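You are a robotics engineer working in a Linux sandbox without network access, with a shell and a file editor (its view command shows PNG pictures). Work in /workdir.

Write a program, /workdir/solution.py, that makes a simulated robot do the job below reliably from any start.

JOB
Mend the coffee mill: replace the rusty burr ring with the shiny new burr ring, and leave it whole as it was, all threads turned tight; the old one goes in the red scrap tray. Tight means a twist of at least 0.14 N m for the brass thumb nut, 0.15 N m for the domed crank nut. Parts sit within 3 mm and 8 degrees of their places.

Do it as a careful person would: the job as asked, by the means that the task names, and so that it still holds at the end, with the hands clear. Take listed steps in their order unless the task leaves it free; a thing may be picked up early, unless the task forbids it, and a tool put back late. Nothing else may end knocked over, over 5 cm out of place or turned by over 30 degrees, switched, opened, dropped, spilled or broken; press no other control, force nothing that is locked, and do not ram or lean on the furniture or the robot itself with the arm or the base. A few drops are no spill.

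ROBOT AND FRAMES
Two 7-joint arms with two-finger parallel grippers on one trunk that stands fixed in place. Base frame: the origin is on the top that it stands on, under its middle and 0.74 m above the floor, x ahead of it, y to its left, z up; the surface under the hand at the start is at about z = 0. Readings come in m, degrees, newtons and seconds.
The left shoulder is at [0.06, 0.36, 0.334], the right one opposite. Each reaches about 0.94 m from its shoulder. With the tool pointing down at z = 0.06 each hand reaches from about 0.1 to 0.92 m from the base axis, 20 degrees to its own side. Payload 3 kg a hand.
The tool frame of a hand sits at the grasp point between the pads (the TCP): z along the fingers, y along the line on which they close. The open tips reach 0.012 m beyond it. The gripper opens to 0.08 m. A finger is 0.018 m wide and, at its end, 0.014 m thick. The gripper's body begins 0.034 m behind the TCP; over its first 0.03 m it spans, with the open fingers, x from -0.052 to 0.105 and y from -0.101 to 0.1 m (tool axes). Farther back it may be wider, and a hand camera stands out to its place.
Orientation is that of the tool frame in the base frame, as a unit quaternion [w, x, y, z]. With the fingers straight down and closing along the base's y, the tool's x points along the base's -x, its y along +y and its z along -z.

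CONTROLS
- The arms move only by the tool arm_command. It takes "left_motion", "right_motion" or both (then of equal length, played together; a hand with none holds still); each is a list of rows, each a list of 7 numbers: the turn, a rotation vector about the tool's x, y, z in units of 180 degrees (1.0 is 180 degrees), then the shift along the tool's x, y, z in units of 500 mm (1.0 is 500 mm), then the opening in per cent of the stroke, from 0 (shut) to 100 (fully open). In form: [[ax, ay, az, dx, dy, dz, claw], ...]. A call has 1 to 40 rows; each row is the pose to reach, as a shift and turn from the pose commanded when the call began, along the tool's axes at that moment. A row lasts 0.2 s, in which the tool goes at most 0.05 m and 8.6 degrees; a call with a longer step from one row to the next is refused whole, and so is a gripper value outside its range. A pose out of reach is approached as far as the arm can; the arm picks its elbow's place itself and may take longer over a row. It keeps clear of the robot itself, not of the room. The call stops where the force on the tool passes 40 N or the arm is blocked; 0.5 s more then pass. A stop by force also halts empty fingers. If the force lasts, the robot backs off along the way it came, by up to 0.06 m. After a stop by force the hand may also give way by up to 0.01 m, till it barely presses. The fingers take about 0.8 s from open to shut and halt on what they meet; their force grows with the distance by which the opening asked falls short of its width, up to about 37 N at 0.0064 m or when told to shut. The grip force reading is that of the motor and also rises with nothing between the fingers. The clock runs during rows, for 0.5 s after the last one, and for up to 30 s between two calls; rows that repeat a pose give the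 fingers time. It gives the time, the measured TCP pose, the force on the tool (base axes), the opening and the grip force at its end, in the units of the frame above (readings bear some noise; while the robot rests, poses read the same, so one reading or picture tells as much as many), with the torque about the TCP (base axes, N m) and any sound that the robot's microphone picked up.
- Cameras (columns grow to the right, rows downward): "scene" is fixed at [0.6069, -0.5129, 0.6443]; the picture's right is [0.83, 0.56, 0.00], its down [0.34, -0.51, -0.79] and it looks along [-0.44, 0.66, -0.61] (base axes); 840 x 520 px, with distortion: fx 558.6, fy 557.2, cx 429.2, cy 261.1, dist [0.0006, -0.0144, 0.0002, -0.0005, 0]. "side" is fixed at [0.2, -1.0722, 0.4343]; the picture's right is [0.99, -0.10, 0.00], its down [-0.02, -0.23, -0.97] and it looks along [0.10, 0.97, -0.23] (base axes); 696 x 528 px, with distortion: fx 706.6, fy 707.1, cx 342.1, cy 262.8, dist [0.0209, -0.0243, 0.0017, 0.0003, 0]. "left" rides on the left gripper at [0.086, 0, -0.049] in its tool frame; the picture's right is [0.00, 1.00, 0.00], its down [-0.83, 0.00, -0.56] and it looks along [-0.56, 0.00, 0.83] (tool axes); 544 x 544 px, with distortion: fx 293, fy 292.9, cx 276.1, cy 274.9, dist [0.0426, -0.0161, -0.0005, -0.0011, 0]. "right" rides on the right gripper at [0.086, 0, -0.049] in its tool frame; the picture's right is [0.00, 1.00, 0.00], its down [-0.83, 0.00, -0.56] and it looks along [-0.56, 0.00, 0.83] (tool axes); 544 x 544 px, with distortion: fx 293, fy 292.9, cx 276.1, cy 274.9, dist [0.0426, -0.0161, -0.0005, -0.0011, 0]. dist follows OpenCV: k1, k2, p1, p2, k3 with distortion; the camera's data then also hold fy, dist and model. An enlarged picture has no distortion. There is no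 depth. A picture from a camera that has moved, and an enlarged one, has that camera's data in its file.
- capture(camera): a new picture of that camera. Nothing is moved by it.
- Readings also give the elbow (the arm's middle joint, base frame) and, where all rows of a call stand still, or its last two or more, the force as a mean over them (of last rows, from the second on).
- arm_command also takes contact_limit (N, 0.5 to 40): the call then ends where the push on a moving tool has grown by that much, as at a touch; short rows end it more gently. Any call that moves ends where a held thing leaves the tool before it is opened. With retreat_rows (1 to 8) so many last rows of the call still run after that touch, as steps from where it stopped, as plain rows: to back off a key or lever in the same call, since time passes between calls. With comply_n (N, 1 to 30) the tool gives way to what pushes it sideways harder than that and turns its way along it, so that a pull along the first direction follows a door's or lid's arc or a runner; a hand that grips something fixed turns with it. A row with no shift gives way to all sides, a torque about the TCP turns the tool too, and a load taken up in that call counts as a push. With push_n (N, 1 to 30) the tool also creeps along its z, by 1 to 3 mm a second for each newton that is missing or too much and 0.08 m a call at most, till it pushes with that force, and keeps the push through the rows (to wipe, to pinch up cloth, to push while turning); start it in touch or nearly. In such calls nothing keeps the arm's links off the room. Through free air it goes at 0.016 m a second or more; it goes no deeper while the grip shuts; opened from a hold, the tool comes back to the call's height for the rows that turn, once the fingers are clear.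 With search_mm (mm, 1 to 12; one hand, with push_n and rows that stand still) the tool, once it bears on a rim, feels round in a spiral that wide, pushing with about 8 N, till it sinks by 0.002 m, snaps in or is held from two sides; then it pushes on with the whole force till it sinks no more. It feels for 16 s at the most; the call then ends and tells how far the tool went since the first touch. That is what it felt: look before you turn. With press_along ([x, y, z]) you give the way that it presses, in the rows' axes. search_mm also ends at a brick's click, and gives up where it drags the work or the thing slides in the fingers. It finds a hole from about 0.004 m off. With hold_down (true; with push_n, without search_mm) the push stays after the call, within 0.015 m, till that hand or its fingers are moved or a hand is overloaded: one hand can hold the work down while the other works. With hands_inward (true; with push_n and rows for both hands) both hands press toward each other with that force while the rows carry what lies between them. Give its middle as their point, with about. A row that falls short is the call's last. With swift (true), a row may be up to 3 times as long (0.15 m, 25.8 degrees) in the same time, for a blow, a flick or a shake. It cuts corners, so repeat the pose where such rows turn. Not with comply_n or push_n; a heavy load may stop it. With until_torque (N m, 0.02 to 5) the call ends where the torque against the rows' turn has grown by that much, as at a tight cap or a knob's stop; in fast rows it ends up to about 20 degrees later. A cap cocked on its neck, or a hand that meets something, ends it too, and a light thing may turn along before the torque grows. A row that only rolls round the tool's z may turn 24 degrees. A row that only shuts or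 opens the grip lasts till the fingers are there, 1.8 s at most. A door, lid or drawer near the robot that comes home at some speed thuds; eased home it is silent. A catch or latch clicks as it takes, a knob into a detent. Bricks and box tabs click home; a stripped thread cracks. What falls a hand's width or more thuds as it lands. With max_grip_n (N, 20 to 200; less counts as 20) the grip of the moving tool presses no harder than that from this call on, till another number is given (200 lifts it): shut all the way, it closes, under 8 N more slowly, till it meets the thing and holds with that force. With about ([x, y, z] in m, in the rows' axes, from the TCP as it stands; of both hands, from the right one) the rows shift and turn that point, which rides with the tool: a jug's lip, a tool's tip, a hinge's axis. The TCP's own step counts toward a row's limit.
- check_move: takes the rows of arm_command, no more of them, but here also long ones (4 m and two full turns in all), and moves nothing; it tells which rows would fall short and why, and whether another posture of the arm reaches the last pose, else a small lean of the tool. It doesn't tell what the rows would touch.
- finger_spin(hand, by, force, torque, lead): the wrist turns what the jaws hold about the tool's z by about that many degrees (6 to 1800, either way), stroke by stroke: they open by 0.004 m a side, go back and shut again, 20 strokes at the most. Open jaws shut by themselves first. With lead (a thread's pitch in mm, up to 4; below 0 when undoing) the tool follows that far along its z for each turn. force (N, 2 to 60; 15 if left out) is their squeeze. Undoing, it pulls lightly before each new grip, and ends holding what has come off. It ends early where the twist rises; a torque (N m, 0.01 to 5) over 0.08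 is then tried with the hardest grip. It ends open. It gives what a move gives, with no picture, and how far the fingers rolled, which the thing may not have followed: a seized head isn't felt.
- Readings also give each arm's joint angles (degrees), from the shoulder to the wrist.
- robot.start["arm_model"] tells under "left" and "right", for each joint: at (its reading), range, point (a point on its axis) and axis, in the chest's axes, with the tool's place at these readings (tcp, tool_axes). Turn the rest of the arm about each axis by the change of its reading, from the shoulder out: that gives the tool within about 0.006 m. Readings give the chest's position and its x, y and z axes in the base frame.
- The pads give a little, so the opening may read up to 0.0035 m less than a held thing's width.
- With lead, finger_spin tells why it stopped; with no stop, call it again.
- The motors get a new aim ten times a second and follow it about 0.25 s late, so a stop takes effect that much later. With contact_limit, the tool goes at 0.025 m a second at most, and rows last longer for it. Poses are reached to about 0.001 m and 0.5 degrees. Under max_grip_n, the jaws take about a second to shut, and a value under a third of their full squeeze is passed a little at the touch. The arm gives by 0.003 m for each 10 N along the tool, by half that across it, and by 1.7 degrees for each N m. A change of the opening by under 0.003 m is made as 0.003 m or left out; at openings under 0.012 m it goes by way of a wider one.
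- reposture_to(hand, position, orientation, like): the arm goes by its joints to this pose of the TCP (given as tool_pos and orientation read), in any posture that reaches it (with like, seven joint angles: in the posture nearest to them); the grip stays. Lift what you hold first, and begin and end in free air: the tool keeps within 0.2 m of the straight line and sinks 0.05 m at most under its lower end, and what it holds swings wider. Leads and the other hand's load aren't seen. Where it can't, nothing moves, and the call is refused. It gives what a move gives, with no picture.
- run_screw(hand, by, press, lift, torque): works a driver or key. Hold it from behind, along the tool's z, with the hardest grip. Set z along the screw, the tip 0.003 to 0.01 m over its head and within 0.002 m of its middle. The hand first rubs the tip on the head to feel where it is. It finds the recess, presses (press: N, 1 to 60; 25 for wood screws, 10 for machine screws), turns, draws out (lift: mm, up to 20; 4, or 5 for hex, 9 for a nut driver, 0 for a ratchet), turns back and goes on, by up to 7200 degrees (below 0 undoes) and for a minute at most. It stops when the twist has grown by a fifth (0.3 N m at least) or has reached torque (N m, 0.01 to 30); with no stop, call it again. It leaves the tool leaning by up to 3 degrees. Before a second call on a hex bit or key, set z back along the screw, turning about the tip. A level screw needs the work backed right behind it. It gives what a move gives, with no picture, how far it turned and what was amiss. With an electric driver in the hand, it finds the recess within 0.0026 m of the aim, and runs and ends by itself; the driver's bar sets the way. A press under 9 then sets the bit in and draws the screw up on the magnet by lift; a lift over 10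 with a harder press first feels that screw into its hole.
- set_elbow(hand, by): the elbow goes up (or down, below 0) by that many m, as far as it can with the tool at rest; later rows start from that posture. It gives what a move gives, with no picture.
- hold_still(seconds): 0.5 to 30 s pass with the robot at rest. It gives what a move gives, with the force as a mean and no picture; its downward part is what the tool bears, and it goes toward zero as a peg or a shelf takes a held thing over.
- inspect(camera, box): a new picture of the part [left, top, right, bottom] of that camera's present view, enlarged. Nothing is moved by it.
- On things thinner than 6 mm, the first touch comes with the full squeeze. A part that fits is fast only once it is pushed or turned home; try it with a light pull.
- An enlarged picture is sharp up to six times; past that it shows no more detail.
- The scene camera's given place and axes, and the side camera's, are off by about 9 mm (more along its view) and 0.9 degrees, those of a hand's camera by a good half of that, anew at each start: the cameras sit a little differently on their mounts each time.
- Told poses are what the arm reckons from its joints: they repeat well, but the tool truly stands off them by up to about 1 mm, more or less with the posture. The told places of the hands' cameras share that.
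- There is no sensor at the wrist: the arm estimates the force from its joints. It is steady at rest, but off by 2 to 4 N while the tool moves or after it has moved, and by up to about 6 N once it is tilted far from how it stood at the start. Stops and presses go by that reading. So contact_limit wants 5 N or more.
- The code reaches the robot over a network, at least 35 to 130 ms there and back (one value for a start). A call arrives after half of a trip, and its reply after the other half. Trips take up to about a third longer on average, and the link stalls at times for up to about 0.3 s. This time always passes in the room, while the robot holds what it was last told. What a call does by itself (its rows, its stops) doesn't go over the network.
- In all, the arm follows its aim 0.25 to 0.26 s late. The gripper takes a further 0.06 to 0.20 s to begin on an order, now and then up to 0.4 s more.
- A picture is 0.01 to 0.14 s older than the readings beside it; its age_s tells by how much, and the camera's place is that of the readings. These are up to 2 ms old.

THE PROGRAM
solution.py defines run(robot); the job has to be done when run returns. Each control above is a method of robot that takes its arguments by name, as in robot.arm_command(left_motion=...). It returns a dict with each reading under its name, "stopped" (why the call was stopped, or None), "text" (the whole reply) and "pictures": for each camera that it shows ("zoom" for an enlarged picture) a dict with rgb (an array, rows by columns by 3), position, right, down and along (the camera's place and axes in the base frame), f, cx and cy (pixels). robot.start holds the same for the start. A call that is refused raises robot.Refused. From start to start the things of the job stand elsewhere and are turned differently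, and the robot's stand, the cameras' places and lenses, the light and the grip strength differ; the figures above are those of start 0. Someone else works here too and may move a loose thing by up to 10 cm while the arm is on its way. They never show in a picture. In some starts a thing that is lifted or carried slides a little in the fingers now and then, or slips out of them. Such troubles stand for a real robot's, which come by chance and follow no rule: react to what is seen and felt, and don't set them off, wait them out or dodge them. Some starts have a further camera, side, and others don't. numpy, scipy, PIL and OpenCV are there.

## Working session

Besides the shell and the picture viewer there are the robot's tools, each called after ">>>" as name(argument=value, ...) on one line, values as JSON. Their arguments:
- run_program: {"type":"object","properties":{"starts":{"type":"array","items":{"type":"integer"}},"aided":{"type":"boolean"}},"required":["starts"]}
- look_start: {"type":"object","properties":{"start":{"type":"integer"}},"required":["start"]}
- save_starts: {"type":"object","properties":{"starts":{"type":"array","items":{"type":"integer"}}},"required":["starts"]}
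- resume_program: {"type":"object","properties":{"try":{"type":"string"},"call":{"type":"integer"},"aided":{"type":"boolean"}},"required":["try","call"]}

Start 0 reads:
time: 0.0
left_tool_pos: [0.386, 0.4655, 0.4169]
left_orientation: [0.0, 0.0, 1.0, 0.0]
left_ft_force: [0.0, 0.0, 0.0]
left_wrist_torque: [0.0, 0.0, 0.0]
left_gripper_width: 0.08
left_gripper_force: 0.0
left_joint angles: [-13.0, -39.7, -3.8, 142.6, -2.5, 77.0, -15.4]
left_elbow: [-0.076, 0.334, 0.6299]
right_tool_pos: [0.4833, 0.0391, 0.4278]
right_orientation: [0.0, -0.002, 1.0, 0.0]
right_ft_force: [0.0, 0.0, 0.0]
right_wrist_torque: [0.0, 0.0, 0.0]
right_gripper_width: 0.08
right_gripper_force: 0.0
right_joint angles: [38.2, 3.4, 5.3, 100.2, -0.3, 76.4, 43.4]
right_elbow: [0.1339, -0.2917, 0.645]
chest position: [0.0001, -0.0001, 0.3341]
chest axes: [[1.0, 0.0004, 0.0], [-0.0004, 1.0, 0.0], [0.0, 0.0, 1.0]]
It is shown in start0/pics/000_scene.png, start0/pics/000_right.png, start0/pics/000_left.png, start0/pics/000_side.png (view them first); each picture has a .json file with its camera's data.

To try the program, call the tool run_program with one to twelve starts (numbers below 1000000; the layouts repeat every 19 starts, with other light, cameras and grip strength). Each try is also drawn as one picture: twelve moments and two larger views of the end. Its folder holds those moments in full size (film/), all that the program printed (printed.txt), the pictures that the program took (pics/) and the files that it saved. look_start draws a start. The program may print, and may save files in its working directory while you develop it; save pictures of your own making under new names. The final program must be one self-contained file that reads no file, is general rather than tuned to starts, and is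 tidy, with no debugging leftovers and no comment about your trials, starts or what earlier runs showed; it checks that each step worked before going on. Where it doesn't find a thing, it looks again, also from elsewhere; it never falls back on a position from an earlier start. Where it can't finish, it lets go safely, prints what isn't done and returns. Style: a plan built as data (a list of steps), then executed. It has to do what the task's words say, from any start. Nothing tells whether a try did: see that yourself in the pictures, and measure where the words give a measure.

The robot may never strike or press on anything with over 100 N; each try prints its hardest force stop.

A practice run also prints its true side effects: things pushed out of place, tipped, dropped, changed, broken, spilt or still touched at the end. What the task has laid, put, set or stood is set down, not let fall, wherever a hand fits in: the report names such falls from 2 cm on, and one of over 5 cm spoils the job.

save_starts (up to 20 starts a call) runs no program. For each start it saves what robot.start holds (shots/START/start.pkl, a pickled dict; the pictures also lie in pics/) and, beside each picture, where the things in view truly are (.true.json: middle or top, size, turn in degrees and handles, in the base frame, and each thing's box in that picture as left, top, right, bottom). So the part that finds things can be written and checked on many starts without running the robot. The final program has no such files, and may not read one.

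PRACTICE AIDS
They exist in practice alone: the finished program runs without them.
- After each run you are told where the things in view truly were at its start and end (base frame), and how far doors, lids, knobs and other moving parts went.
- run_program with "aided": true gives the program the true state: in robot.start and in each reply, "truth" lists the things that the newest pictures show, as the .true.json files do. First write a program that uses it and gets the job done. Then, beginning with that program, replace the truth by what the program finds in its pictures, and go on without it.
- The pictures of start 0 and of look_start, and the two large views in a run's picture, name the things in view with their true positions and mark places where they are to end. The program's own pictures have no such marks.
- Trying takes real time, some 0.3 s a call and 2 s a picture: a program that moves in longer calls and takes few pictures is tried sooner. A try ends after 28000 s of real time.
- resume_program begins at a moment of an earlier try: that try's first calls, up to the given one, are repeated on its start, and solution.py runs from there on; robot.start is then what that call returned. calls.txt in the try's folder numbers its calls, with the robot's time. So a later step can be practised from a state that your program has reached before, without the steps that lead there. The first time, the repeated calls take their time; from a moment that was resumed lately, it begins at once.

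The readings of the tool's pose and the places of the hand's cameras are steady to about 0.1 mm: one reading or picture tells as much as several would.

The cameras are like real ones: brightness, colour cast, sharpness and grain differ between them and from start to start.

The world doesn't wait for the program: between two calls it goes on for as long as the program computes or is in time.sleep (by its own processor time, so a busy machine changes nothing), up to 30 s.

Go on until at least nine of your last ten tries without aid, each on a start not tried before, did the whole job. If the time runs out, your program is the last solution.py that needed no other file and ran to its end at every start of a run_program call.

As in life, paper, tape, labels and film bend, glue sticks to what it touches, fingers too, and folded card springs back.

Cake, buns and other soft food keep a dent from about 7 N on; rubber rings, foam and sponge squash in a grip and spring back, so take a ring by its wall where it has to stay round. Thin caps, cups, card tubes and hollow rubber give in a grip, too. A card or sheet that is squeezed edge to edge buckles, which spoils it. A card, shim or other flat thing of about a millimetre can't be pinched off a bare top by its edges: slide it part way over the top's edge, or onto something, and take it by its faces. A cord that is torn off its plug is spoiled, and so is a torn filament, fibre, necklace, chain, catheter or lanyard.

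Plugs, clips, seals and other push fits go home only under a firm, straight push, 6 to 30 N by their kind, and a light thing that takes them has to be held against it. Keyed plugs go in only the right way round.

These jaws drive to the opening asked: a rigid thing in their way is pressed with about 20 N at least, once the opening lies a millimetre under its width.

```bash
cd /workdir; ls -laR . | head -60; for f in start0/pics/*.json; do echo $f; cat $f; echo; done; nproc; free -g; python3 -c "import sys,numpy,scipy,cv2,PIL;print(sys.version,numpy.__version__,scipy.__version__,cv2.__version__,PIL.__version__)"
```

```text
.:
total 16
drwxr-xr-x  4 agent agent 4096 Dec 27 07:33 .
drwxr-xr-x 22 root  root  4096 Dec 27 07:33 ..
drwxr-xr-x  2 agent agent 4096 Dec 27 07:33 pics
drwxr-xr-x  3 agent agent 4096 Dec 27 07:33 start0

./pics:
total 8
drwxr-xr-x 2 agent agent 4096 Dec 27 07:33 .
drwxr-xr-x 4 agent agent 4096 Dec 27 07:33 ..

./start0:
total 12
drwxr-xr-x 3 agent agent 4096 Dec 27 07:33 .
drwxr-xr-x 4 agent agent 4096 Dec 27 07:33 ..
drwxr-xr-x 2 agent agent 4096 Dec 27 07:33 pics

./start0/pics:
total 1932
drwxr-xr-x 2 agent agent   4096 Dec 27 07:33 .
drwxr-xr-x 3 agent agent   4096 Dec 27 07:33 ..
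-rw-r--r-- 1 agent agent    275 Jan  1  1970 000_left.json
-rw-r--r-- 1 agent agent 424758 Jan  1  1970 000_left.png
-rw-r--r-- 1 agent agent    275 Jan  1  1970 000_right.json
-rw-r--r-- 1 agent agent 400315 Jan  1  1970 000_right.png
-rw-r--r-- 1 agent agent    277 Jan  1  1970 000_scene.json
-rw-r--r-- 1 agent agent 581778 Jan  1  1970 000_scene.png
-rw-r--r-- 1 agent agent    273 Jan  1  1970 000_side.json
-rw-r--r-- 1 agent agent 540445 Jan  1  1970 000_side.png
start0/pics/000_left.json
{"position": [0.2996, 0.4655, 0.466], "right": [0.0008, 1.0, 0.0001], "down": [0.8259, -0.0007, 0.5639], "along": [0.5639, -0.0003, -0.8259], "f": 293.0, "cx": 276.1, "cy": 274.9, "fy": 292.9, "dist": [0.0426, -0.0161, -0.0005, -0.0011, 0], "model": "radial", "age_s": 0.052}
start0/pics/000_right.json
{"position": [0.3973, 0.0386, 0.4777], "right": [-0.0017, 1.0, 0.0007], "down": [0.8261, 0.0009, 0.5635], "along": [0.5635, 0.0015, -0.8261], "f": 293.0, "cx": 276.1, "cy": 274.9, "fy": 292.9, "dist": [0.0426, -0.0161, -0.0005, -0.0011, 0], "model": "radial", "age_s": 0.051}
start0/pics/000_scene.json
{"position": [0.6069, -0.5129, 0.6443], "right": [0.8289, 0.5595, 0.0], "down": [0.3421, -0.5068, -0.7913], "along": [-0.4427, 0.6558, -0.6115], "f": 558.6, "cx": 429.2, "cy": 261.1, "fy": 557.2, "dist": [0.0006, -0.0144, 0.0002, -0.0005, 0], "model": "radial", "age_s": 0.034}
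start0/pics/000_side.json
{"position": [0.2, -1.0722, 0.4343], "right": [0.9948, -0.1014, 0.0], "down": [-0.0231, -0.227, -0.9736], "along": [0.0987, 0.9686, -0.2281], "f": 706.6, "cx": 342.1, "cy": 262.8, "fy": 707.1, "dist": [0.0209, -0.0243, 0.0017, 0.0003, 0], "model": "radial", "age_s": 0.042}
2
               total        used        free      shared  buff/cache   available
Mem:               3           0           3           0           0           3
Swap:              0           0           0
3.13.15 (main, Aug  5 2026, 12:25:43) [GCC 15.3.0] 2.3.5 1.16.1 4.12.0 12.3.0
```

View /workdir/start0/pics/000_scene.png

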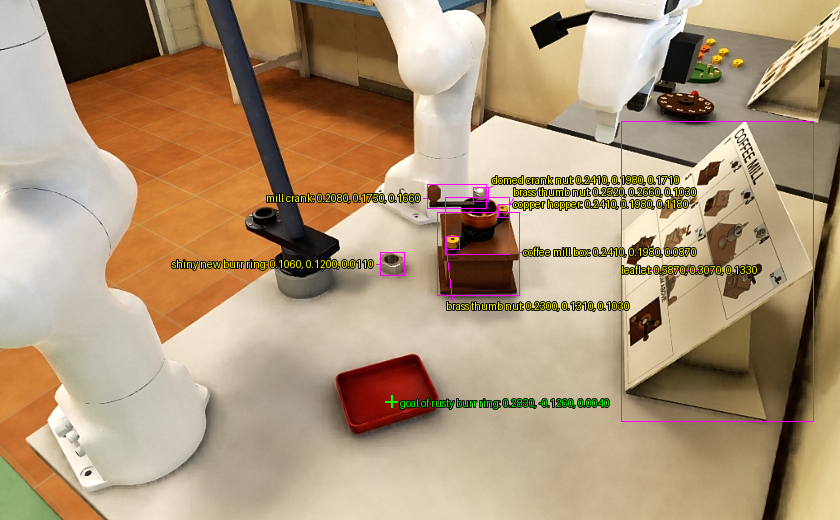

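View /workdir/start0/pics/000_right.png

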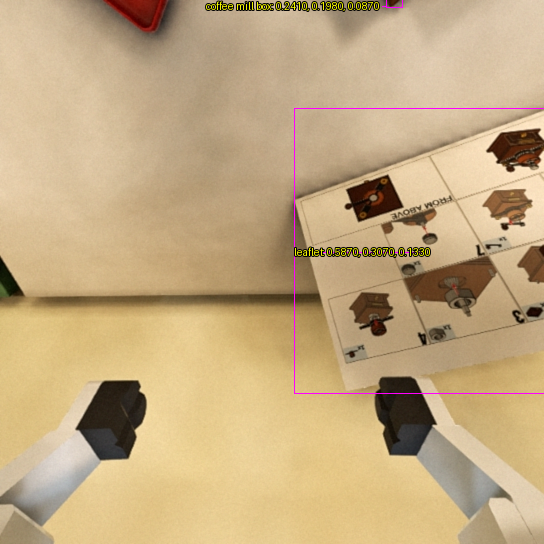

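View /workdir/start0/pics/000_left.png

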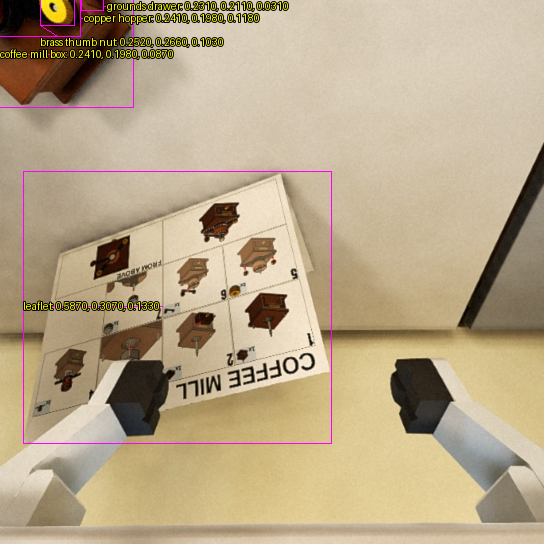

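View /workdir/start0/pics/000_side.png

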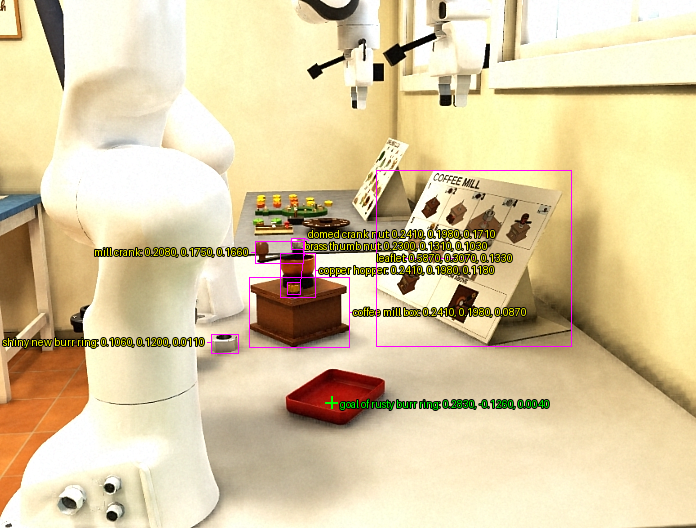

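>>> save_starts(starts=[0,1,2,3,4,5,6,7,8,9,10,11,12,13,14,15,16,17,18])

```text
shots/0: start.pkl, pics/000_scene.true.json, pics/000_right.true.json, pics/000_left.true.json, pics/000_side.true.json
shots/1: start.pkl, pics/000_scene.true.json, pics/000_right.true.json, pics/000_left.true.json, pics/000_side.true.json
shots/2: start.pkl, pics/000_scene.true.json, pics/000_right.true.json, pics/000_left.true.json, pics/000_side.true.json
shots/3: start.pkl, pics/000_scene.true.json, pics/000_right.true.json, pics/000_left.true.json, pics/000_side.true.json
shots/4: start.pkl, pics/000_scene.true.json, pics/000_right.true.json, pics/000_left.true.json, pics/000_side.true.json
shots/5: start.pkl, pics/000_scene.true.json, pics/000_right.true.json, pics/000_left.true.json, pics/000_side.true.json
shots/6: start.pkl, pics/000_scene.true.json, pics/000_right.true.json, pics/000_left.true.json, pics/000_side.true.json
shots/7: start.pkl, pics/000_scene.true.json, pics/000_right.true.json, pics/000_left.true.json, pics/000_side.true.json
shots/8: start.pkl, pics/000_scene.true.json, pics/000_right.true.json, pics/000_left.true.json, pics/000_side.true.json
shots/9: start.pkl, pics/000_scene.true.json, pics/000_right.true.json, pics/000_left.true.json, pics/000_side.true.json
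shots/10: start.pkl, pics/000_scene.true.json, pics/000_right.true.json, pics/000_left.true.json, pics/000_side.true.json
shots/11: start.pkl, pics/000_scene.true.json, pics/000_right.true.json, pics/000_left.true.json, pics/000_side.true.json
shots/12: start.pkl, pics/000_scene.true.json, pics/000_right.true.json, pics/000_left.true.json, pics/000_side.true.json
shots/13: start.pkl, pics/000_scene.true.json, pics/000_right.true.json, pics/000_left.true.json, pics/000_side.true.json
shots/14: start.pkl, pics/000_scene.true.json, pics/000_right.true.json, pics/000_left.true.json, pics/000_side.true.json
shots/15: start.pkl, pics/000_scene.true.json, pics/000_right.true.json, pics/000_left.true.json, pics/000_side.true.json
shots/16: start.pkl, pics/000_scene.true.json, pics/000_right.true.json, pics/000_left.true.json, pics/000_side.true.json
shots/17: start.pkl, pics/000_scene.true.json, pics/000_right.true.json, pics/000_left.true.json, pics/000_side.true.json
shots/18: start.pkl, pics/000_scene.true.json, pics/000_right.true.json, pics/000_left.true.json, pics/000_side.true.json
```

```bash
cd /workdir; ls shots/0 shots/0/pics; cat shots/0/pics/000_scene.true.json; echo; cat shots/0/pics/000_left.true.json; python3 -c "
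import pickle
s=pickle.load(open('shots/0/start.pkl','rb'))
for k,v in s.items():
    if k=='pictures':
        for c,p in v.items(): print(c,{a:(b if a!='rgb' else b.shape) for a,b in p.items()})
    else: print(k,v)
"
```

```text
shots/0:
pics
start.pkl

shots/0/pics:
000_left.json
000_left.png
000_left.true.json
000_right.json
000_right.png
000_right.true.json
000_scene.json
000_scene.png
000_scene.true.json
000_side.json
000_side.png
000_side.true.json
{"time_s": 0.0, "things": [{"name": "coffee mill box", "centre": [0.241, 0.198, 0.087], "size": [0.136, 0.136, 0.174], "yaw": -144.0, "tilt": 0, "foot_top_z": [0.0, 0.174], "box": [437, 212, 519, 295]}, {"name": "grounds drawer", "centre": [0.231, 0.211, 0.031], "size": [0.082, 0.118, 0.037], "yaw": -144.0, "tilt": 0, "foot_top_z": [0.013, 0.05]}, {"name": "shiny new burr ring", "centre": [0.106, 0.12, 0.011], "size": [0.046, 0.036, 0.022], "yaw": -4.0, "tilt": 0, "foot_top_z": [0.0, 0.022], "box": [380, 252, 404, 275]}, {"name": "copper hopper", "centre": [0.241, 0.198, 0.118], "size": [0.158, 0.064, 0.056], "yaw": -99.0, "tilt": 0, "foot_top_z": [0.09, 0.146], "box": [445, 197, 509, 254]}, {"name": "mill crank", "centre": [0.208, 0.175, 0.166], "size": [0.101, 0.024, 0.037], "yaw": -144.0, "tilt": 0, "foot_top_z": [0.147, 0.184], "box": [427, 184, 486, 208]}, {"name": "brass thumb nut", "centre": [0.23, 0.131, 0.103], "size": [0.022, 0.022, 0.016], "yaw": -144.0, "tilt": 0, "foot_top_z": [0.095, 0.111], "box": [446, 236, 459, 249]}, {"name": "brass thumb nut", "centre": [0.252, 0.266, 0.103], "size": [0.022, 0.022, 0.016], "yaw": -144.0, "tilt": 0, "foot_top_z": [0.095, 0.111], "box": [498, 204, 509, 217]}, {"name": "domed crank nut", "centre": [0.241, 0.198, 0.171], "size": [0.024, 0.024, 0.019], "yaw": -144.0, "tilt":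 0, "foot_top_z": [0.161, 0.18], "box": [473, 187, 488, 201]}, {"name": "scrap", "top": [0.283, -0.126, 0.004], "size": [0.124, 0.094], "yaw": -125.0}, {"name": "leaflet", "centre": [0.587, 0.307, 0.133], "size": [0.42, 0.193, 0.265], "yaw": -70.0, "tilt": 0, "foot_top_z": [0.0, 0.265], "box": [621, 121, 813, 421]}]}
{"time_s": 0.0, "things": [{"name": "coffee mill box", "centre": [0.241, 0.198, 0.087], "size": [0.136, 0.136, 0.174], "yaw": -144.0, "tilt": 0, "foot_top_z": [0.0, 0.174], "box": [-2, -3, 133, 107]}, {"name": "grounds drawer", "centre": [0.231, 0.211, 0.031], "size": [0.082, 0.118, 0.037], "yaw": -144.0, "tilt": 0, "foot_top_z": [0.013, 0.05], "box": [81, -3, 103, 10]}, {"name": "shiny new burr ring", "centre": [0.106, 0.12, 0.011], "size": [0.046, 0.036, 0.022], "yaw": -4.0, "tilt": 0, "foot_top_z": [0.0, 0.022]}, {"name": "copper hopper", "centre": [0.241, 0.198, 0.118], "size": [0.158, 0.064, 0.056], "yaw": -99.0, "tilt": 0, "foot_top_z": [0.09, 0.146], "box": [-2, -3, 80, 36]}, {"name": "mill crank", "centre": [0.208, 0.175, 0.166], "size": [0.101, 0.024, 0.037], "yaw": -144.0, "tilt": 0, "foot_top_z": [0.147, 0.184]}, {"name": "brass thumb nut", "centre": [0.23, 0.131, 0.103], "size": [0.022, 0.022, 0.016], "yaw": -144.0, "tilt": 0, "foot_top_z": [0.095, 0.111]}, {"name": "brass thumb nut", "centre": [0.252, 0.266, 0.103], "size": [0.022, 0.022, 0.016], "yaw": -144.0, "tilt": 0, "foot_top_z": [0.095, 0.111], "box": [40, -3, 74, 25]}, {"name": "domed crank nut", "centre": [0.241, 0.198, 0.171], "size": [0.024, 0.024, 0.019], "yaw": -144.0, "tilt": 0, "foot_top_z": [0.161, 0.18]}, {"name": "scrap", "top": [0.283, -0.126, 0.004], "size": [0.124, 0.094], "yaw": -125.0}, {"name": "leaflet", "centre": [0.587, 0.307, 0.133], "size": [0.42, 0.193, 0.265], "yaw":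 -70.0, "tilt": 0, "foot_top_z": [0.0, 0.265], "box": [23, 171, 331, 443]}]}stopped None
text time: 0.0
left_tool_pos: [0.386, 0.4655, 0.4169]
left_orientation: [0.0, 0.0, 1.0, 0.0]
left_ft_force: [0.0, 0.0, 0.0]
left_wrist_torque: [0.0, 0.0, 0.0]
left_gripper_width: 0.08
left_gripper_force: 0.0
left_joint angles: [-13.0, -39.7, -3.8, 142.6, -2.5, 77.0, -15.4]
left_elbow: [-0.076, 0.334, 0.6299]
right_tool_pos: [0.4833, 0.0391, 0.4278]
right_orientation: [0.0, -0.002, 1.0, 0.0]
right_ft_force: [0.0, 0.0, 0.0]
right_wrist_torque: [0.0, 0.0, 0.0]
right_gripper_width: 0.08
right_gripper_force: 0.0
right_joint angles: [38.2, 3.4, 5.3, 100.2, -0.3, 76.4, 43.4]
right_elbow: [0.1339, -0.2917, 0.645]
chest position: [0.0001, -0.0001, 0.3341]
chest axes: [[1.0, 0.0004, 0.0], [-0.0004, 1.0, 0.0], [0.0, 0.0, 1.0]]
time 0.0
left_tool_pos [0.386, 0.4655, 0.4169]
left_orientation [0.0, 0.0, 1.0, 0.0]
left_ft_force [0.0, 0.0, 0.0]
left_wrist_torque [0.0, 0.0, 0.0]
left_gripper_width 0.08
left_gripper_force 0.0
left_joint angles [-13.0, -39.7, -3.8, 142.6, -2.5, 77.0, -15.4]
left_elbow [-0.076, 0.334, 0.6299]
right_tool_pos [0.4833, 0.0391, 0.4278]
right_orientation [0.0, -0.002, 1.0, 0.0]
right_ft_force [0.0, 0.0, 0.0]
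right_wrist_torque [0.0, 0.0, 0.0]
right_gripper_width 0.08
right_gripper_force 0.0
right_joint angles [38.2, 3.4, 5.3, 100.2, -0.3, 76.4, 43.4]
right_elbow [0.1339, -0.2917, 0.645]
chest position [0.0001, -0.0001, 0.3341]
chest axes [[1.0, 0.0004, 0.0], [-0.0004, 1.0, 0.0], [0.0, 0.0, 1.0]]
scene {'position': array([ 0.6069, -0.5129,  0.6443]), 'right': array([0.8289, 0.5595, 0.    ]), 'down': array([ 0.3421, -0.5068, -0.7913]), 'along': array([-0.4427,  0.6558, -0.6115]), 'f': 558.6, 'cx': 429.2, 'cy': 261.1, 'fy': 557.2, 'dist': array([ 0.0006, -0.0144,  0.0002, -0.0005,  0.    ]), 'model': 'radial', 'age_s': 0.034, 'rgb': (520, 840, 3)}
right {'position': array([0.3973, 0.0386, 0.4777]), 'right': array([-1.7e-03,  1.0e+00,  7.0e-04]), 'down': array([0.8261, 0.0009, 0.5635]), 'along': array([ 0.5635,  0.0015, -0.8261]), 'f': 293.0, 'cx': 276.1, 'cy': 274.9, 'fy': 292.9, 'dist': array([ 0.0426, -0.0161, -0.0005, -0.0011,  0.    ]), 'model': 'radial', 'age_s': 0.051, 'rgb': (544, 544, 3)}
left {'position': array([0.2996, 0.4655, 0.466 ]), 'right': array([8.e-04, 1.e+00, 1.e-04]), 'down': array([ 8.259e-01, -7.000e-04,  5.639e-01]), 'along': array([ 5.639e-01, -3.000e-04, -8.259e-01]), 'f': 293.0, 'cx': 276.1, 'cy': 274.9, 'fy': 292.9, 'dist': array([ 0.0426, -0.0161, -0.0005, -0.0011,  0.    ]), 'model': 'radial', 'age_s': 0.052, 'rgb': (544, 544, 3)}
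side {'position': array([ 0.2   , -1.0722,  0.4343]), 'right': array([ 0.9948, -0.1014,  0.    ]), 'down': array([-0.0231, -0.227 , -0.9736]), 'along': array([ 0.0987,  0.9686, -0.2281]), 'f': 706.6, 'cx': 342.1, 'cy': 262.8, 'fy': 707.1, 'dist': array([ 0.0209, -0.0243,  0.0017,  0.0003,  0.    ]), 'model': 'radial', 'age_s': 0.042, 'rgb': (528, 696, 3)}
arm_model {'left': {'at': [-13.01, -39.71, -3.83, 142.61, -2.52, 77.05, -15.4], 'range': [[-164.0, 164.0], [-99.0, 99.0], [-164.0, 164.0], [6.0, 174.0], [-164.0, 164.0], [-33.0, 179.0], [-209.0, 119.0]], 'point': [[0.06, 0.36, 0.0], [0.06, 0.36, 0.0], [-0.1367, 0.3145, 0.2431], [-0.0763, 0.3342, 0.2957], [0.3014, 0.4419, 0.29], [0.3014, 0.4419, 0.29], [0.3862, 0.4653, 0.183]], 'axis': [[0.0, 0.0, -1.0], [-0.2252, 0.9743, 0.0], [0.6225, 0.1439, -0.7693], [-0.2747, 0.9606, -0.0427], [-0.9396, -0.2588, 0.224], [-0.2655, 0.9641, 0.0001], [-0.0001, -0.0001, 1.0]], 'slides': [False, False, False, False, False, False, False], 'tcp': [0.3863, 0.4653, 0.083], 'tool_axes': [[-1.0, 0.0001, -0.0001], [0.0001, 1.0, 0.0001], [0.0001, 0.0001, -1.0]]}, 'right': {'at': [38.17, 3.36, 5.29, 100.21, -0.28, 76.42, 43.39], 'range': [[-164.0, 164.0], [-99.0, 99.0], [-164.0, 164.0], [6.0, 174.0], [-164.0, 164.0], [-33.0, 179.0], [-209.0, 119.0]], 'point': [[0.06, -0.36, 0.0], [0.06, -0.36, 0.0], [0.0746, -0.3485, 0.3155], [0.1343, -0.2919, 0.3107], [0.4193, -0.0218, 0.3009], [0.4193, -0.0218, 0.3009], [0.4831, 0.0389, 0.1939]], 'axis': [[0.0, 0.0, 1.0], [-0.618, 0.7862, 0.0], [0.0461, 0.0362, 0.9983], [-0.6877, 0.7259, 0.0054], [0.7048, 0.6695, -0.2344], [-0.6886, 0.7251, 0.0006], [-0.0002, 0.0006, -1.0]], 'slides': [False, False, False, False, False, False, False], 'tcp': [0.4831, 0.0389, 0.0939], 'tool_axes': [[-1.0, -0.0023, 0.0002], [-0.0023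, 1.0, 0.0006], [-0.0002, 0.0006, -1.0]]}}
```

```bash
cd /workdir; cat > /tmp/summ.py <<'E'
import json,pickle,glob,numpy as np
for s in range(19):
    st=pickle.load(open(f'shots/{s}/start.pkl','rb'))
    th={}
    for f in glob.glob(f'shots/{s}/pics/*.true.json'):
        for i,t in enumerate(json.load(open(f))['things']):
            th[(t['name'],tuple(t.get('centre',t.get('top'))))]=t
    print('==',s,list(st['pictures']),'L',st['left_tool_pos'],st['left_orientation'],'R',st['right_tool_pos'],st['right_orientation'],'chest',st['chest position'],st['chest axes'][0], 'scene',st['pictures']['scene']['position'])
    for k,t in th.items():
        print('   ',t['name'],k[1],t['size'],t['yaw'])
E
python3 /tmp/summ.py
python3 - <<'E'
from PIL import Image
for k in range(0,19,6):
    im=Image.new('RGB',(840*2,520*3))
    for i,s in enumerate(range(k,min(k+6,19))):
        im.paste(Image.open(f'/workdir/shots/{s}/pics/000_scene.png'),((i%2)*840,(i//2)*520))
    im.save(f'/tmp/m{k}.png')
E
```

```text
== 0 ['scene', 'right', 'left', 'side'] L [0.386, 0.4655, 0.4169] [0.0, 0.0, 1.0, 0.0] R [0.4833, 0.0391, 0.4278] [0.0, -0.002, 1.0, 0.0] chest [0.0001, -0.0001, 0.3341] [1.0, 0.0004, 0.0] scene [ 0.6069 -0.5129  0.6443]
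    coffee mill box (0.241, 0.198, 0.087) [0.136, 0.136, 0.174] -144.0
    grounds drawer (0.231, 0.211, 0.031) [0.082, 0.118, 0.037] -144.0
    shiny new burr ring (0.106, 0.12, 0.011) [0.046, 0.036, 0.022] -4.0
    copper hopper (0.241, 0.198, 0.118) [0.158, 0.064, 0.056] -99.0
    mill crank (0.208, 0.175, 0.166) [0.101, 0.024, 0.037] -144.0
    brass thumb nut (0.23, 0.131, 0.103) [0.022, 0.022, 0.016] -144.0
    brass thumb nut (0.252, 0.266, 0.103) [0.022, 0.022, 0.016] -144.0
    domed crank nut (0.241, 0.198, 0.171) [0.024, 0.024, 0.019] -144.0
    scrap (0.283, -0.126, 0.004) [0.124, 0.094] -125.0
    leaflet (0.587, 0.307, 0.133) [0.42, 0.193, 0.265] -70.0
== 1 ['scene', 'right', 'left', 'side'] L [0.486, 0.4087, 0.379] [0.0, 0.0, 1.0, 0.0] R [0.4832, -0.0447, 0.4294] [0.001, 0.0, 1.0, 0.0] chest [-0.0001, -0.0001, 0.3341] [1.0, 0.0, 0.0] scene [0.0371 0.1915 1.0603]
    coffee mill box (0.21, 0.128, 0.087) [0.136, 0.136, 0.174] -113.0
    grounds drawer (0.195, 0.134, 0.031) [0.082, 0.118, 0.037] -113.0
    shiny new burr ring (0.19, -0.068, 0.011) [0.046, 0.036, 0.022] -121.0
    copper hopper (0.21, 0.128, 0.118) [0.158, 0.064, 0.056] -68.0
    mill crank (0.194, 0.091, 0.166) [0.101, 0.024, 0.037] -113.0
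    brass thumb nut (0.235, 0.065, 0.103) [0.022, 0.022, 0.016] -113.0
    brass thumb nut (0.184, 0.191, 0.103) [0.022, 0.022, 0.016] -113.0
    domed crank nut (0.21, 0.128, 0.171) [0.024, 0.024, 0.019] -113.0
    scrap (0.334, -0.085, 0.004) [0.124, 0.094] 10.0
    leaflet (0.653, 0.033, 0.133) [0.42, 0.193, 0.265] -90.0
== 2 ['scene', 'right', 'left', 'side'] L [0.5159, 0.2298, 0.3601] [0.0, -0.001, 1.0, 0.0] R [0.5344, -0.2251, 0.3407] [0.0, 0.0, 1.0, 0.0] chest [-0.0001, -0.0001, 0.334] [1.0, 0.0004, 0.0] scene [ 0.2643 -0.9289  0.9442]
    coffee mill box (0.399, 0.042, 0.087) [0.136, 0.136, 0.174] -89.0
    grounds drawer (0.383, 0.042, 0.031) [0.082, 0.118, 0.037] -89.0
    shiny new burr ring (0.293, -0.081, 0.011) [0.046, 0.036, 0.022] -68.0
    copper hopper (0.399, 0.042, 0.118) [0.158, 0.064, 0.056] -44.0
    mill crank (0.4, 0.002, 0.166) [0.101, 0.024, 0.037] -89.0
    brass thumb nut (0.448, -0.005, 0.103) [0.022, 0.022, 0.016] -89.0
    brass thumb nut (0.35, 0.089, 0.103) [0.022, 0.022, 0.016] -89.0
    domed crank nut (0.399, 0.042, 0.171) [0.024, 0.024, 0.019] -89.0
    rusty burr ring (0.399, 0.042, 0.093) [0.046, 0.036, 0.022] -89.0
    scrap (0.176, -0.129, 0.004) [0.124, 0.094] -72.0
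    leaflet (0.603, 0.057, 0.133) [0.42, 0.193, 0.265] -86.0
== 3 ['scene', 'right', 'left', 'side'] L [0.4554, 0.4938, 0.3532] [0.0, 0.0, 1.0, 0.0] R [0.6086, -0.0398, 0.4159] [0.0, 0.0, 1.0, 0.0] chest [0.0001, 0.0004, 0.3341] [1.0, 0.0, 0.0] scene [-0.1663  0.0712  1.3744]
    coffee mill box (0.275, 0.17, 0.087) [0.136, 0.136, 0.174] -64.0
    grounds drawer (0.26, 0.163, 0.031) [0.082, 0.118, 0.037] -64.0
    shiny new burr ring (0.262, -0.001, 0.011) [0.046, 0.036, 0.022] 11.0
    copper hopper (0.275, 0.17, 0.118) [0.158, 0.064, 0.056] -19.0
    mill crank (0.292, 0.134, 0.166) [0.101, 0.024, 0.037] -64.0
    brass thumb nut (0.339, 0.148, 0.103) [0.022, 0.022, 0.016] -64.0
    brass thumb nut (0.211, 0.192, 0.103) [0.022, 0.022, 0.016] -64.0
    domed crank nut (0.275, 0.17, 0.171) [0.024, 0.024, 0.019] -64.0
    rusty burr ring (0.275, 0.17, 0.093) [0.046, 0.036, 0.022] -64.0
    scrap (0.176, -0.197, 0.004) [0.124, 0.094] -63.0
    leaflet (0.49, 0.045, 0.133) [0.42, 0.193, 0.265] -92.0
== 4 ['scene', 'right', 'left', 'side'] L [0.5568, 0.0564, 0.3513] [0.0, 0.0, 1.0, 0.0] R [0.4823, -0.3386, 0.3624] [0.0, -0.001, 1.0, 0.0] chest [-0.0002, -0.0001, 0.3343] [1.0, 0.0004, 0.0] scene [0.1293 0.6853 0.6668]
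    coffee mill box (0.206, 0.02, 0.087) [0.136, 0.136, 0.174] -76.0
    grounds drawer (0.19, 0.016, 0.031) [0.082, 0.118, 0.037] -76.0
    shiny new burr ring (0.089, -0.128, 0.011) [0.046, 0.036, 0.022] -68.0
    copper hopper (0.206, 0.02, 0.118) [0.158, 0.064, 0.056] -31.0
    mill crank (0.216, -0.019, 0.166) [0.101, 0.024, 0.037] -76.0
    brass thumb nut (0.264, -0.015, 0.103) [0.022, 0.022, 0.016] -76.0
    brass thumb nut (0.148, 0.055, 0.103) [0.022, 0.022, 0.016] -76.0
    domed crank nut (0.206, 0.02, 0.171) [0.024, 0.024, 0.019] -76.0
    scrap (0.331, -0.286, 0.004) [0.124, 0.094] -84.0
    leaflet (0.554, 0.088, 0.133) [0.42, 0.193, 0.265] -98.0
    red scrap tray (0.331, -0.286, 0.011) [0.13, 0.1, 0.022] -84.0
== 5 ['scene', 'right', 'left', 'side'] L [0.4057, 0.5351, 0.4025] [0.001, 0.002, 1.0, 0.0] R [0.5545, 0.0766, 0.3558] [0.0, 0.0, 1.0, 0.0] chest [-0.0001, -0.0002, 0.3341] [1.0, 0.0004, 0.0] scene [-0.1515 -0.2601  0.8449]
    coffee mill box (0.13, 0.101, 0.087) [0.136, 0.136, 0.174] -24.0
    grounds drawer (0.122, 0.081, 0.031) [0.082, 0.118, 0.037] -23.0
    shiny new burr ring (0.306, 0.22, 0.011) [0.046, 0.036, 0.022] -110.0
    copper hopper (0.129, 0.102, 0.118) [0.158, 0.064, 0.056] 21.0
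    mill crank (0.167, 0.087, 0.166) [0.101, 0.024, 0.037] -21.0
    brass thumb nut (0.193, 0.126, 0.103) [0.022, 0.022, 0.016] -23.0
    brass thumb nut (0.066, 0.076, 0.103) [0.022, 0.022, 0.016] -23.0
    domed crank nut (0.13, 0.101, 0.171) [0.024, 0.024, 0.019] -23.0
    rusty burr ring (0.129, 0.101, 0.093) [0.046, 0.036, 0.022] -23.0
    scrap (0.32, 0.031, 0.004) [0.124, 0.094] -3.0
    leaflet (0.6, 0.319, 0.133) [0.42, 0.193, 0.265] -102.0
    red scrap tray (0.32, 0.031, 0.011) [0.13, 0.1, 0.022] -3.0
== 6 ['scene', 'right', 'left', 'side'] L [0.4474, 0.5011, 0.3295] [0.0, -0.001, 1.0, 0.0] R [0.5347, 0.0015, 0.3932] [0.001, -0.001, 1.0, 0.001] chest [-0.0, 0.0001, 0.3339] [1.0, 0.0004, 0.0] scene [-0.4649 -0.6083  0.9205]
    coffee mill box (0.272, 0.172, 0.087) [0.136, 0.136, 0.174] -85.0
    grounds drawer (0.256, 0.17, 0.031) [0.082, 0.118, 0.037] -85.0
    shiny new burr ring (0.055, 0.222, 0.011) [0.046, 0.036, 0.022] -87.0
    copper hopper (0.272, 0.172, 0.118) [0.158, 0.064, 0.056] -40.0
    mill crank (0.276, 0.131, 0.166) [0.101, 0.024, 0.037] -85.0
    brass thumb nut (0.324, 0.128, 0.103) [0.022, 0.022, 0.016] -85.0
    brass thumb nut (0.22, 0.216, 0.103) [0.022, 0.022, 0.016] -85.0
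    domed crank nut (0.272, 0.172, 0.171) [0.024, 0.024, 0.019] -85.0
    scrap (0.276, -0.087, 0.004) [0.124, 0.094] -102.0
    leaflet (0.596, 0.172, 0.133) [0.42, 0.193, 0.265] -93.0
== 7 ['scene', 'right', 'left', 'side'] L [0.4141, 0.5264, 0.3854] [0.0, -0.001, 1.0, 0.0] R [0.4822, 0.0554, 0.4121] [-0.001, 0.001, 1.0, 0.0] chest [0.0001, 0.0001, 0.334] [1.0, 0.0004, 0.0] scene [-0.1432 -0.1806  0.8532]
    coffee mill box (0.359, 0.208, 0.087) [0.136, 0.136, 0.174] -77.0
    grounds drawer (0.344, 0.204, 0.031) [0.082, 0.118, 0.037] -77.0
    shiny new burr ring (0.286, 0.073, 0.011) [0.046, 0.036, 0.022] -162.0
    copper hopper (0.359, 0.208, 0.118) [0.158, 0.064, 0.056] -32.0
    mill crank (0.368, 0.168, 0.166) [0.101, 0.024, 0.037] -77.0
    brass thumb nut (0.417, 0.171, 0.103) [0.022, 0.022, 0.016] -77.0
    brass thumb nut (0.302, 0.244, 0.103) [0.022, 0.022, 0.016] -77.0
    domed crank nut (0.359, 0.208, 0.171) [0.024, 0.024, 0.019] -77.0
    rusty burr ring (0.359, 0.208, 0.093) [0.046, 0.036, 0.022] -77.0
    scrap (0.138, 0.01, 0.004) [0.124, 0.094] 162.0
    leaflet (0.587, 0.208, 0.133) [0.42, 0.193, 0.265] -97.0
== 8 ['scene', 'right', 'left', 'side'] L [0.5282, 0.3276, 0.421] [0.0, 0.0, 1.0, 0.0] R [0.4795, -0.073, 0.3612] [0.0, -0.001, 1.0, 0.0] chest [-0.0002, -0.0001, 0.3339] [1.0, 0.0004, 0.0] scene [ 0.3013 -0.5881  0.8371]
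    coffee mill box (0.259, 0.105, 0.087) [0.136, 0.136, 0.174] -108.0
    grounds drawer (0.244, 0.11, 0.031) [0.082, 0.118, 0.037] -108.0
    shiny new burr ring (0.14, -0.045, 0.011) [0.046, 0.036, 0.022] 103.0
    copper hopper (0.259, 0.105, 0.118) [0.158, 0.064, 0.056] -63.0
    mill crank (0.247, 0.066, 0.166) [0.101, 0.024, 0.037] -108.0
    brass thumb nut (0.29, 0.044, 0.103) [0.022, 0.022, 0.016] -108.0
    brass thumb nut (0.228, 0.165, 0.103) [0.022, 0.022, 0.016] -108.0
    domed crank nut (0.259, 0.105, 0.171) [0.024, 0.024, 0.019] -108.0
    rusty burr ring (0.259, 0.105, 0.093) [0.046, 0.036, 0.022] -108.0
    scrap (0.316, -0.133, 0.004) [0.124, 0.094] -50.0
    leaflet (0.567, 0.069, 0.133) [0.42, 0.193, 0.265] -83.0
    red scrap tray (0.316, -0.133, 0.011) [0.13, 0.1, 0.022] -50.0
== 9 ['scene', 'right', 'left', 'side'] L [0.4638, 0.486, 0.3546] [0.001, -0.001, 1.0, -0.001] R [0.5829, -0.0643, 0.3494] [0.0, 0.0, 1.0, 0.0] chest [0.0, -0.0, 0.3341] [1.0, 0.0004, 0.0] scene [-0.0923  0.0084  0.8811]
    coffee mill box (0.185, 0.121, 0.087) [0.136, 0.136, 0.174] -42.0
    grounds drawer (0.174, 0.109, 0.031) [0.082, 0.118, 0.037] -42.0
    shiny new burr ring (0.388, 0.109, 0.011) [0.046, 0.036, 0.022] 154.0
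    copper hopper (0.185, 0.121, 0.118) [0.158, 0.064, 0.056] 3.0
    mill crank (0.214, 0.093, 0.166) [0.101, 0.024, 0.037] -42.0
    brass thumb nut (0.252, 0.124, 0.103) [0.022, 0.022, 0.016] -42.0
    brass thumb nut (0.117, 0.118, 0.103) [0.022, 0.022, 0.016] -42.0
    domed crank nut (0.185, 0.121, 0.171) [0.024, 0.024, 0.019] -42.0
    rusty burr ring (0.185, 0.121, 0.093) [0.046, 0.036, 0.022] -42.0
    scrap (0.251, -0.158, 0.004) [0.124, 0.094] -53.0
    leaflet (0.573, 0.0, 0.133) [0.42, 0.193, 0.265] -83.0
== 10 ['scene', 'right', 'left', 'side'] L [0.37, 0.5496, 0.4322] [0.0, 0.0, 1.0, 0.0] R [0.4856, 0.0057, 0.4246] [0.0, 0.0, 1.0, 0.0] chest [0.0, -0.0, 0.3338] [1.0, 0.0004, 0.0] scene [0.681  0.4472 0.9861]
    coffee mill box (0.136, 0.149, 0.087) [0.136, 0.136, 0.174] -107.0
    grounds drawer (0.121, 0.154, 0.031) [0.082, 0.118, 0.037] -107.0
    shiny new burr ring (0.194, -0.026, 0.011) [0.046, 0.036, 0.022] 159.0
    copper hopper (0.136, 0.149, 0.118) [0.158, 0.064, 0.056] -62.0
    mill crank (0.125, 0.11, 0.166) [0.101, 0.024, 0.037] -107.0
    brass thumb nut (0.169, 0.09, 0.103) [0.022, 0.022, 0.016] -107.0
    brass thumb nut (0.104, 0.209, 0.103) [0.022, 0.022, 0.016] -107.0
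    domed crank nut (0.136, 0.149, 0.171) [0.024, 0.024, 0.019] -107.0
    rusty burr ring (0.136, 0.149, 0.093) [0.046, 0.036, 0.022] -107.0
    scrap (0.382, 0.053, 0.004) [0.124, 0.094] -77.0
    leaflet (0.598, 0.022, 0.133) [0.42, 0.193, 0.265] -83.0
    red scrap tray (0.382, 0.053, 0.011) [0.13, 0.1, 0.022] -77.0
== 11 ['scene', 'right', 'left', 'side'] L [0.4601, 0.5028, 0.3484] [0.0, 0.001, 1.0, 0.0] R [0.6327, 0.0199, 0.326] [0.0, 0.0, 1.0, 0.0] chest [0.0001, -0.0002, 0.3341] [1.0, 0.0, 0.0] scene [-0.1636  0.7011  0.7778]
    coffee mill box (0.272, 0.345, 0.087) [0.136, 0.136, 0.174] -133.0
    grounds drawer (0.26, 0.356, 0.031) [0.082, 0.118, 0.037] -133.0
    shiny new burr ring (0.381, 0.139, 0.011) [0.046, 0.036, 0.022] 0.0
    copper hopper (0.272, 0.345, 0.118) [0.158, 0.064, 0.056] -88.0
    mill crank (0.244, 0.315, 0.166) [0.101, 0.024, 0.037] -133.0
    brass thumb nut (0.274, 0.277, 0.103) [0.022, 0.022, 0.016] -133.0
    brass thumb nut (0.269, 0.413, 0.103) [0.022, 0.022, 0.016] -133.0
    domed crank nut (0.272, 0.345, 0.171) [0.024, 0.024, 0.019] -133.0
    rusty burr ring (0.272, 0.345, 0.093) [0.046, 0.036, 0.022] -133.0
    scrap (0.168, 0.023, 0.004) [0.124, 0.094] -121.0
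    leaflet (0.562, 0.236, 0.133) [0.42, 0.193, 0.265] -94.0
== 12 ['scene', 'right', 'left', 'side'] L [0.3731, 0.504, 0.4324] [0.001, -0.001, 1.0, 0.0] R [0.4828, 0.0479, 0.3703] [0.0, 0.0, 1.0, 0.0] chest [0.0, -0.0001, 0.3339] [1.0, 0.0004, 0.0] scene [ 0.4616 -0.445   0.8697]
    coffee mill box (0.178, 0.181, 0.087) [0.136, 0.136, 0.174] -112.0
    grounds drawer (0.163, 0.187, 0.031) [0.082, 0.118, 0.037] -112.0
    shiny new burr ring (0.316, -0.047, 0.011) [0.046, 0.036, 0.022] -126.0
    copper hopper (0.178, 0.181, 0.118) [0.158, 0.064, 0.056] -67.0
    mill crank (0.162, 0.143, 0.166) [0.101, 0.024, 0.037] -112.0
    brass thumb nut (0.204, 0.118, 0.103) [0.022, 0.022, 0.016] -112.0
    brass thumb nut (0.151, 0.243, 0.103) [0.022, 0.022, 0.016] -112.0
    domed crank nut (0.178, 0.181, 0.171) [0.024, 0.024, 0.019] -112.0
    rusty burr ring (0.178, 0.181, 0.093) [0.046, 0.036, 0.022] -112.0
    scrap (0.062, -0.169, 0.004) [0.124, 0.094] 40.0
    leaflet (0.517, -0.033, 0.133) [0.42, 0.193, 0.265] -79.0
== 13 ['scene', 'right', 'left', 'side'] L [0.5018, 0.4463, 0.3243] [0.0, 0.0, 1.0, 0.0] R [0.4818, -0.0596, 0.357] [0.0, 0.0, 1.0, 0.001] chest [0.0001, -0.0001, 0.334] [1.0, 0.0004, 0.0] scene [0.1679 0.7854 0.8003]
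    coffee mill box (0.19, 0.123, 0.087) [0.136, 0.136, 0.174] -107.0
    grounds drawer (0.174, 0.128, 0.031) [0.082, 0.118, 0.037] -107.0
    shiny new burr ring (0.175, -0.058, 0.011) [0.046, 0.036, 0.022] 72.0
    copper hopper (0.19, 0.123, 0.118) [0.158, 0.064, 0.056] -62.0
    mill crank (0.178, 0.084, 0.166) [0.101, 0.024, 0.037] -107.0
    brass thumb nut (0.221, 0.063, 0.103) [0.022, 0.022, 0.016] -107.0
    brass thumb nut (0.158, 0.183, 0.103) [0.022, 0.022, 0.016] -107.0
    domed crank nut (0.19, 0.123, 0.171) [0.024, 0.024, 0.019] -107.0
    rusty burr ring (0.19, 0.123, 0.093) [0.046, 0.036, 0.022] -107.0
    scrap (0.35, -0.092, 0.004) [0.124, 0.094] 180.0
    leaflet (0.574, 0.111, 0.133) [0.42, 0.193, 0.265] -83.0
    red scrap tray (0.35, -0.092, 0.011) [0.13, 0.1, 0.022] 180.0
== 14 ['scene', 'right', 'left', 'side'] L [0.4948, 0.3336, 0.4128] [-0.001, 0.0, 1.0, 0.001] R [0.5689, -0.1332, 0.3888] [0.0, 0.0, 1.0, 0.0] chest [0.0001, 0.0, 0.3339] [1.0, 0.0, 0.0] scene [0.3049 0.849  0.7424]
    coffee mill box (0.171, 0.028, 0.087) [0.136, 0.136, 0.174] -64.0
    grounds drawer (0.157, 0.021, 0.031) [0.082, 0.118, 0.037] -64.0
    shiny new burr ring (0.031, -0.101, 0.011) [0.046, 0.036, 0.022] -47.0
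    copper hopper (0.171, 0.028, 0.118) [0.158, 0.064, 0.056] -19.0
    mill crank (0.189, -0.009, 0.166) [0.101, 0.024, 0.037] -64.0
    brass thumb nut (0.235, 0.006, 0.103) [0.022, 0.022, 0.016] -64.0
    brass thumb nut (0.106, 0.05, 0.103) [0.022, 0.022, 0.016] -64.0
    domed crank nut (0.171, 0.028, 0.171) [0.024, 0.024, 0.019] -64.0
    scrap (0.394, 0.112, 0.004) [0.124, 0.094] 4.0
    leaflet (0.62, 0.058, 0.133) [0.42, 0.193, 0.265] -85.0
== 15 ['scene', 'right', 'left', 'side'] L [0.3958, 0.5427, 0.383] [0.0, 0.0, 1.0, 0.0] R [0.4842, 0.029, 0.4099] [0.0, -0.001, 1.0, 0.0] chest [-0.0001, -0.0, 0.3341] [1.0, 0.0004, 0.0] scene [ 0.4987 -0.5803  0.663 ]
    coffee mill box (0.164, 0.184, 0.087) [0.136, 0.136, 0.174] -132.0
    grounds drawer (0.152, 0.194, 0.031) [0.082, 0.118, 0.037] -132.0
    shiny new burr ring (0.434, 0.063, 0.011) [0.046, 0.036, 0.022] 36.0
    copper hopper (0.164, 0.184, 0.118) [0.158, 0.064, 0.056] -87.0
    mill crank (0.137, 0.154, 0.166) [0.101, 0.024, 0.037] -132.0
    brass thumb nut (0.168, 0.116, 0.103) [0.022, 0.022, 0.016] -132.0
    brass thumb nut (0.16, 0.252, 0.103) [0.022, 0.022, 0.016] -132.0
    domed crank nut (0.164, 0.184, 0.171) [0.024, 0.024, 0.019] -132.0
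    scrap (0.208, -0.179, 0.004) [0.124, 0.094] 84.0
    leaflet (0.601, -0.009, 0.133) [0.42, 0.193, 0.265] -86.0
== 16 ['scene', 'right', 'left', 'side'] L [0.4611, 0.3882, 0.3249] [0.0, 0.0, 1.0, 0.0] R [0.5217, -0.1252, 0.3655] [-0.001, 0.0, 1.0, 0.0] chest [-0.0, -0.0001, 0.3339] [1.0, 0.0, 0.0] scene [ 0.4016 -0.5542  0.8777]
    coffee mill box (0.202, 0.122, 0.087) [0.136, 0.136, 0.174] -97.0
    grounds drawer (0.186, 0.124, 0.031) [0.082, 0.118, 0.037] -97.0
    shiny new burr ring (0.44, 0.043, 0.011) [0.046, 0.036, 0.022] 176.0
    copper hopper (0.202, 0.122, 0.118) [0.158, 0.064, 0.056] -52.0
    mill crank (0.197, 0.082, 0.166) [0.101, 0.024, 0.037] -97.0
    brass thumb nut (0.244, 0.068, 0.103) [0.022, 0.022, 0.016] -97.0
    brass thumb nut (0.161, 0.176, 0.103) [0.022, 0.022, 0.016] -97.0
    domed crank nut (0.202, 0.122, 0.171) [0.024, 0.024, 0.019] -97.0
    scrap (0.374, -0.258, 0.004) [0.124, 0.094] 53.0
    leaflet (0.613, 0.075, 0.133) [0.42, 0.193, 0.265] -91.0
    red scrap tray (0.374, -0.258, 0.011) [0.13, 0.1, 0.022] 53.0
== 17 ['scene', 'right', 'left', 'side'] L [0.4568, 0.5071, 0.3263] [-0.001, 0.0, 1.0, 0.0] R [0.614, 0.0296, 0.3349] [0.0, 0.0, 1.0, 0.0] chest [0.0, -0.0001, 0.334] [1.0, 0.0, 0.0] scene [-0.0857 -0.218   0.8245]
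    coffee mill box (0.351, 0.201, 0.087) [0.136, 0.136, 0.174] -64.0
    grounds drawer (0.337, 0.194, 0.031) [0.082, 0.118, 0.037] -64.0
    shiny new burr ring (0.193, 0.225, 0.011) [0.046, 0.036, 0.022] 117.0
    copper hopper (0.351, 0.201, 0.118) [0.158, 0.064, 0.056] -19.0
    mill crank (0.369, 0.165, 0.166) [0.101, 0.024, 0.037] -64.0
    brass thumb nut (0.415, 0.179, 0.103) [0.022, 0.022, 0.016] -64.0
    brass thumb nut (0.287, 0.223, 0.103) [0.022, 0.022, 0.016] -64.0
    domed crank nut (0.351, 0.201, 0.171) [0.024, 0.024, 0.019] -64.0
    rusty burr ring (0.351, 0.201, 0.093) [0.046, 0.036, 0.022] -64.0
    scrap (0.298, -0.017, 0.004) [0.124, 0.094] -142.0
    leaflet (0.617, 0.143, 0.133) [0.42, 0.193, 0.265] -99.0
== 18 ['scene', 'right', 'left', 'side'] L [0.4057, 0.334, 0.4209] [0.001, 0.0, 1.0, 0.0] R [0.4835, -0.0369, 0.4036] [0.0, 0.0, 1.0, 0.0] chest [-0.0001, 0.0, 0.334] [1.0, 0.0, 0.0] scene [ 0.5479 -0.3617  0.9307]
    coffee mill box (0.225, 0.08, 0.087) [0.136, 0.136, 0.174] -120.0
    grounds drawer (0.211, 0.088, 0.031) [0.082, 0.118, 0.037] -120.0
    shiny new burr ring (0.059, 0.176, 0.011) [0.046, 0.036, 0.022] -91.0
    copper hopper (0.225, 0.08, 0.118) [0.158, 0.064, 0.056] -75.0
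    mill crank (0.204, 0.045, 0.166) [0.101, 0.024, 0.037] -120.0
    brass thumb nut (0.242, 0.014, 0.103) [0.022, 0.022, 0.016] -120.0
    brass thumb nut (0.208, 0.146, 0.103) [0.022, 0.022, 0.016] -120.0
    domed crank nut (0.225, 0.08, 0.171) [0.024, 0.024, 0.019] -120.0
    rusty burr ring (0.225, 0.08, 0.093) [0.046, 0.036, 0.022] -120.0
    scrap (0.377, -0.211, 0.004) [0.124, 0.094] -104.0
    leaflet (0.587, 0.038, 0.133) [0.42, 0.193, 0.265] -90.0
    red scrap tray (0.377, -0.211, 0.011) [0.13, 0.1, 0.022] -104.0
```

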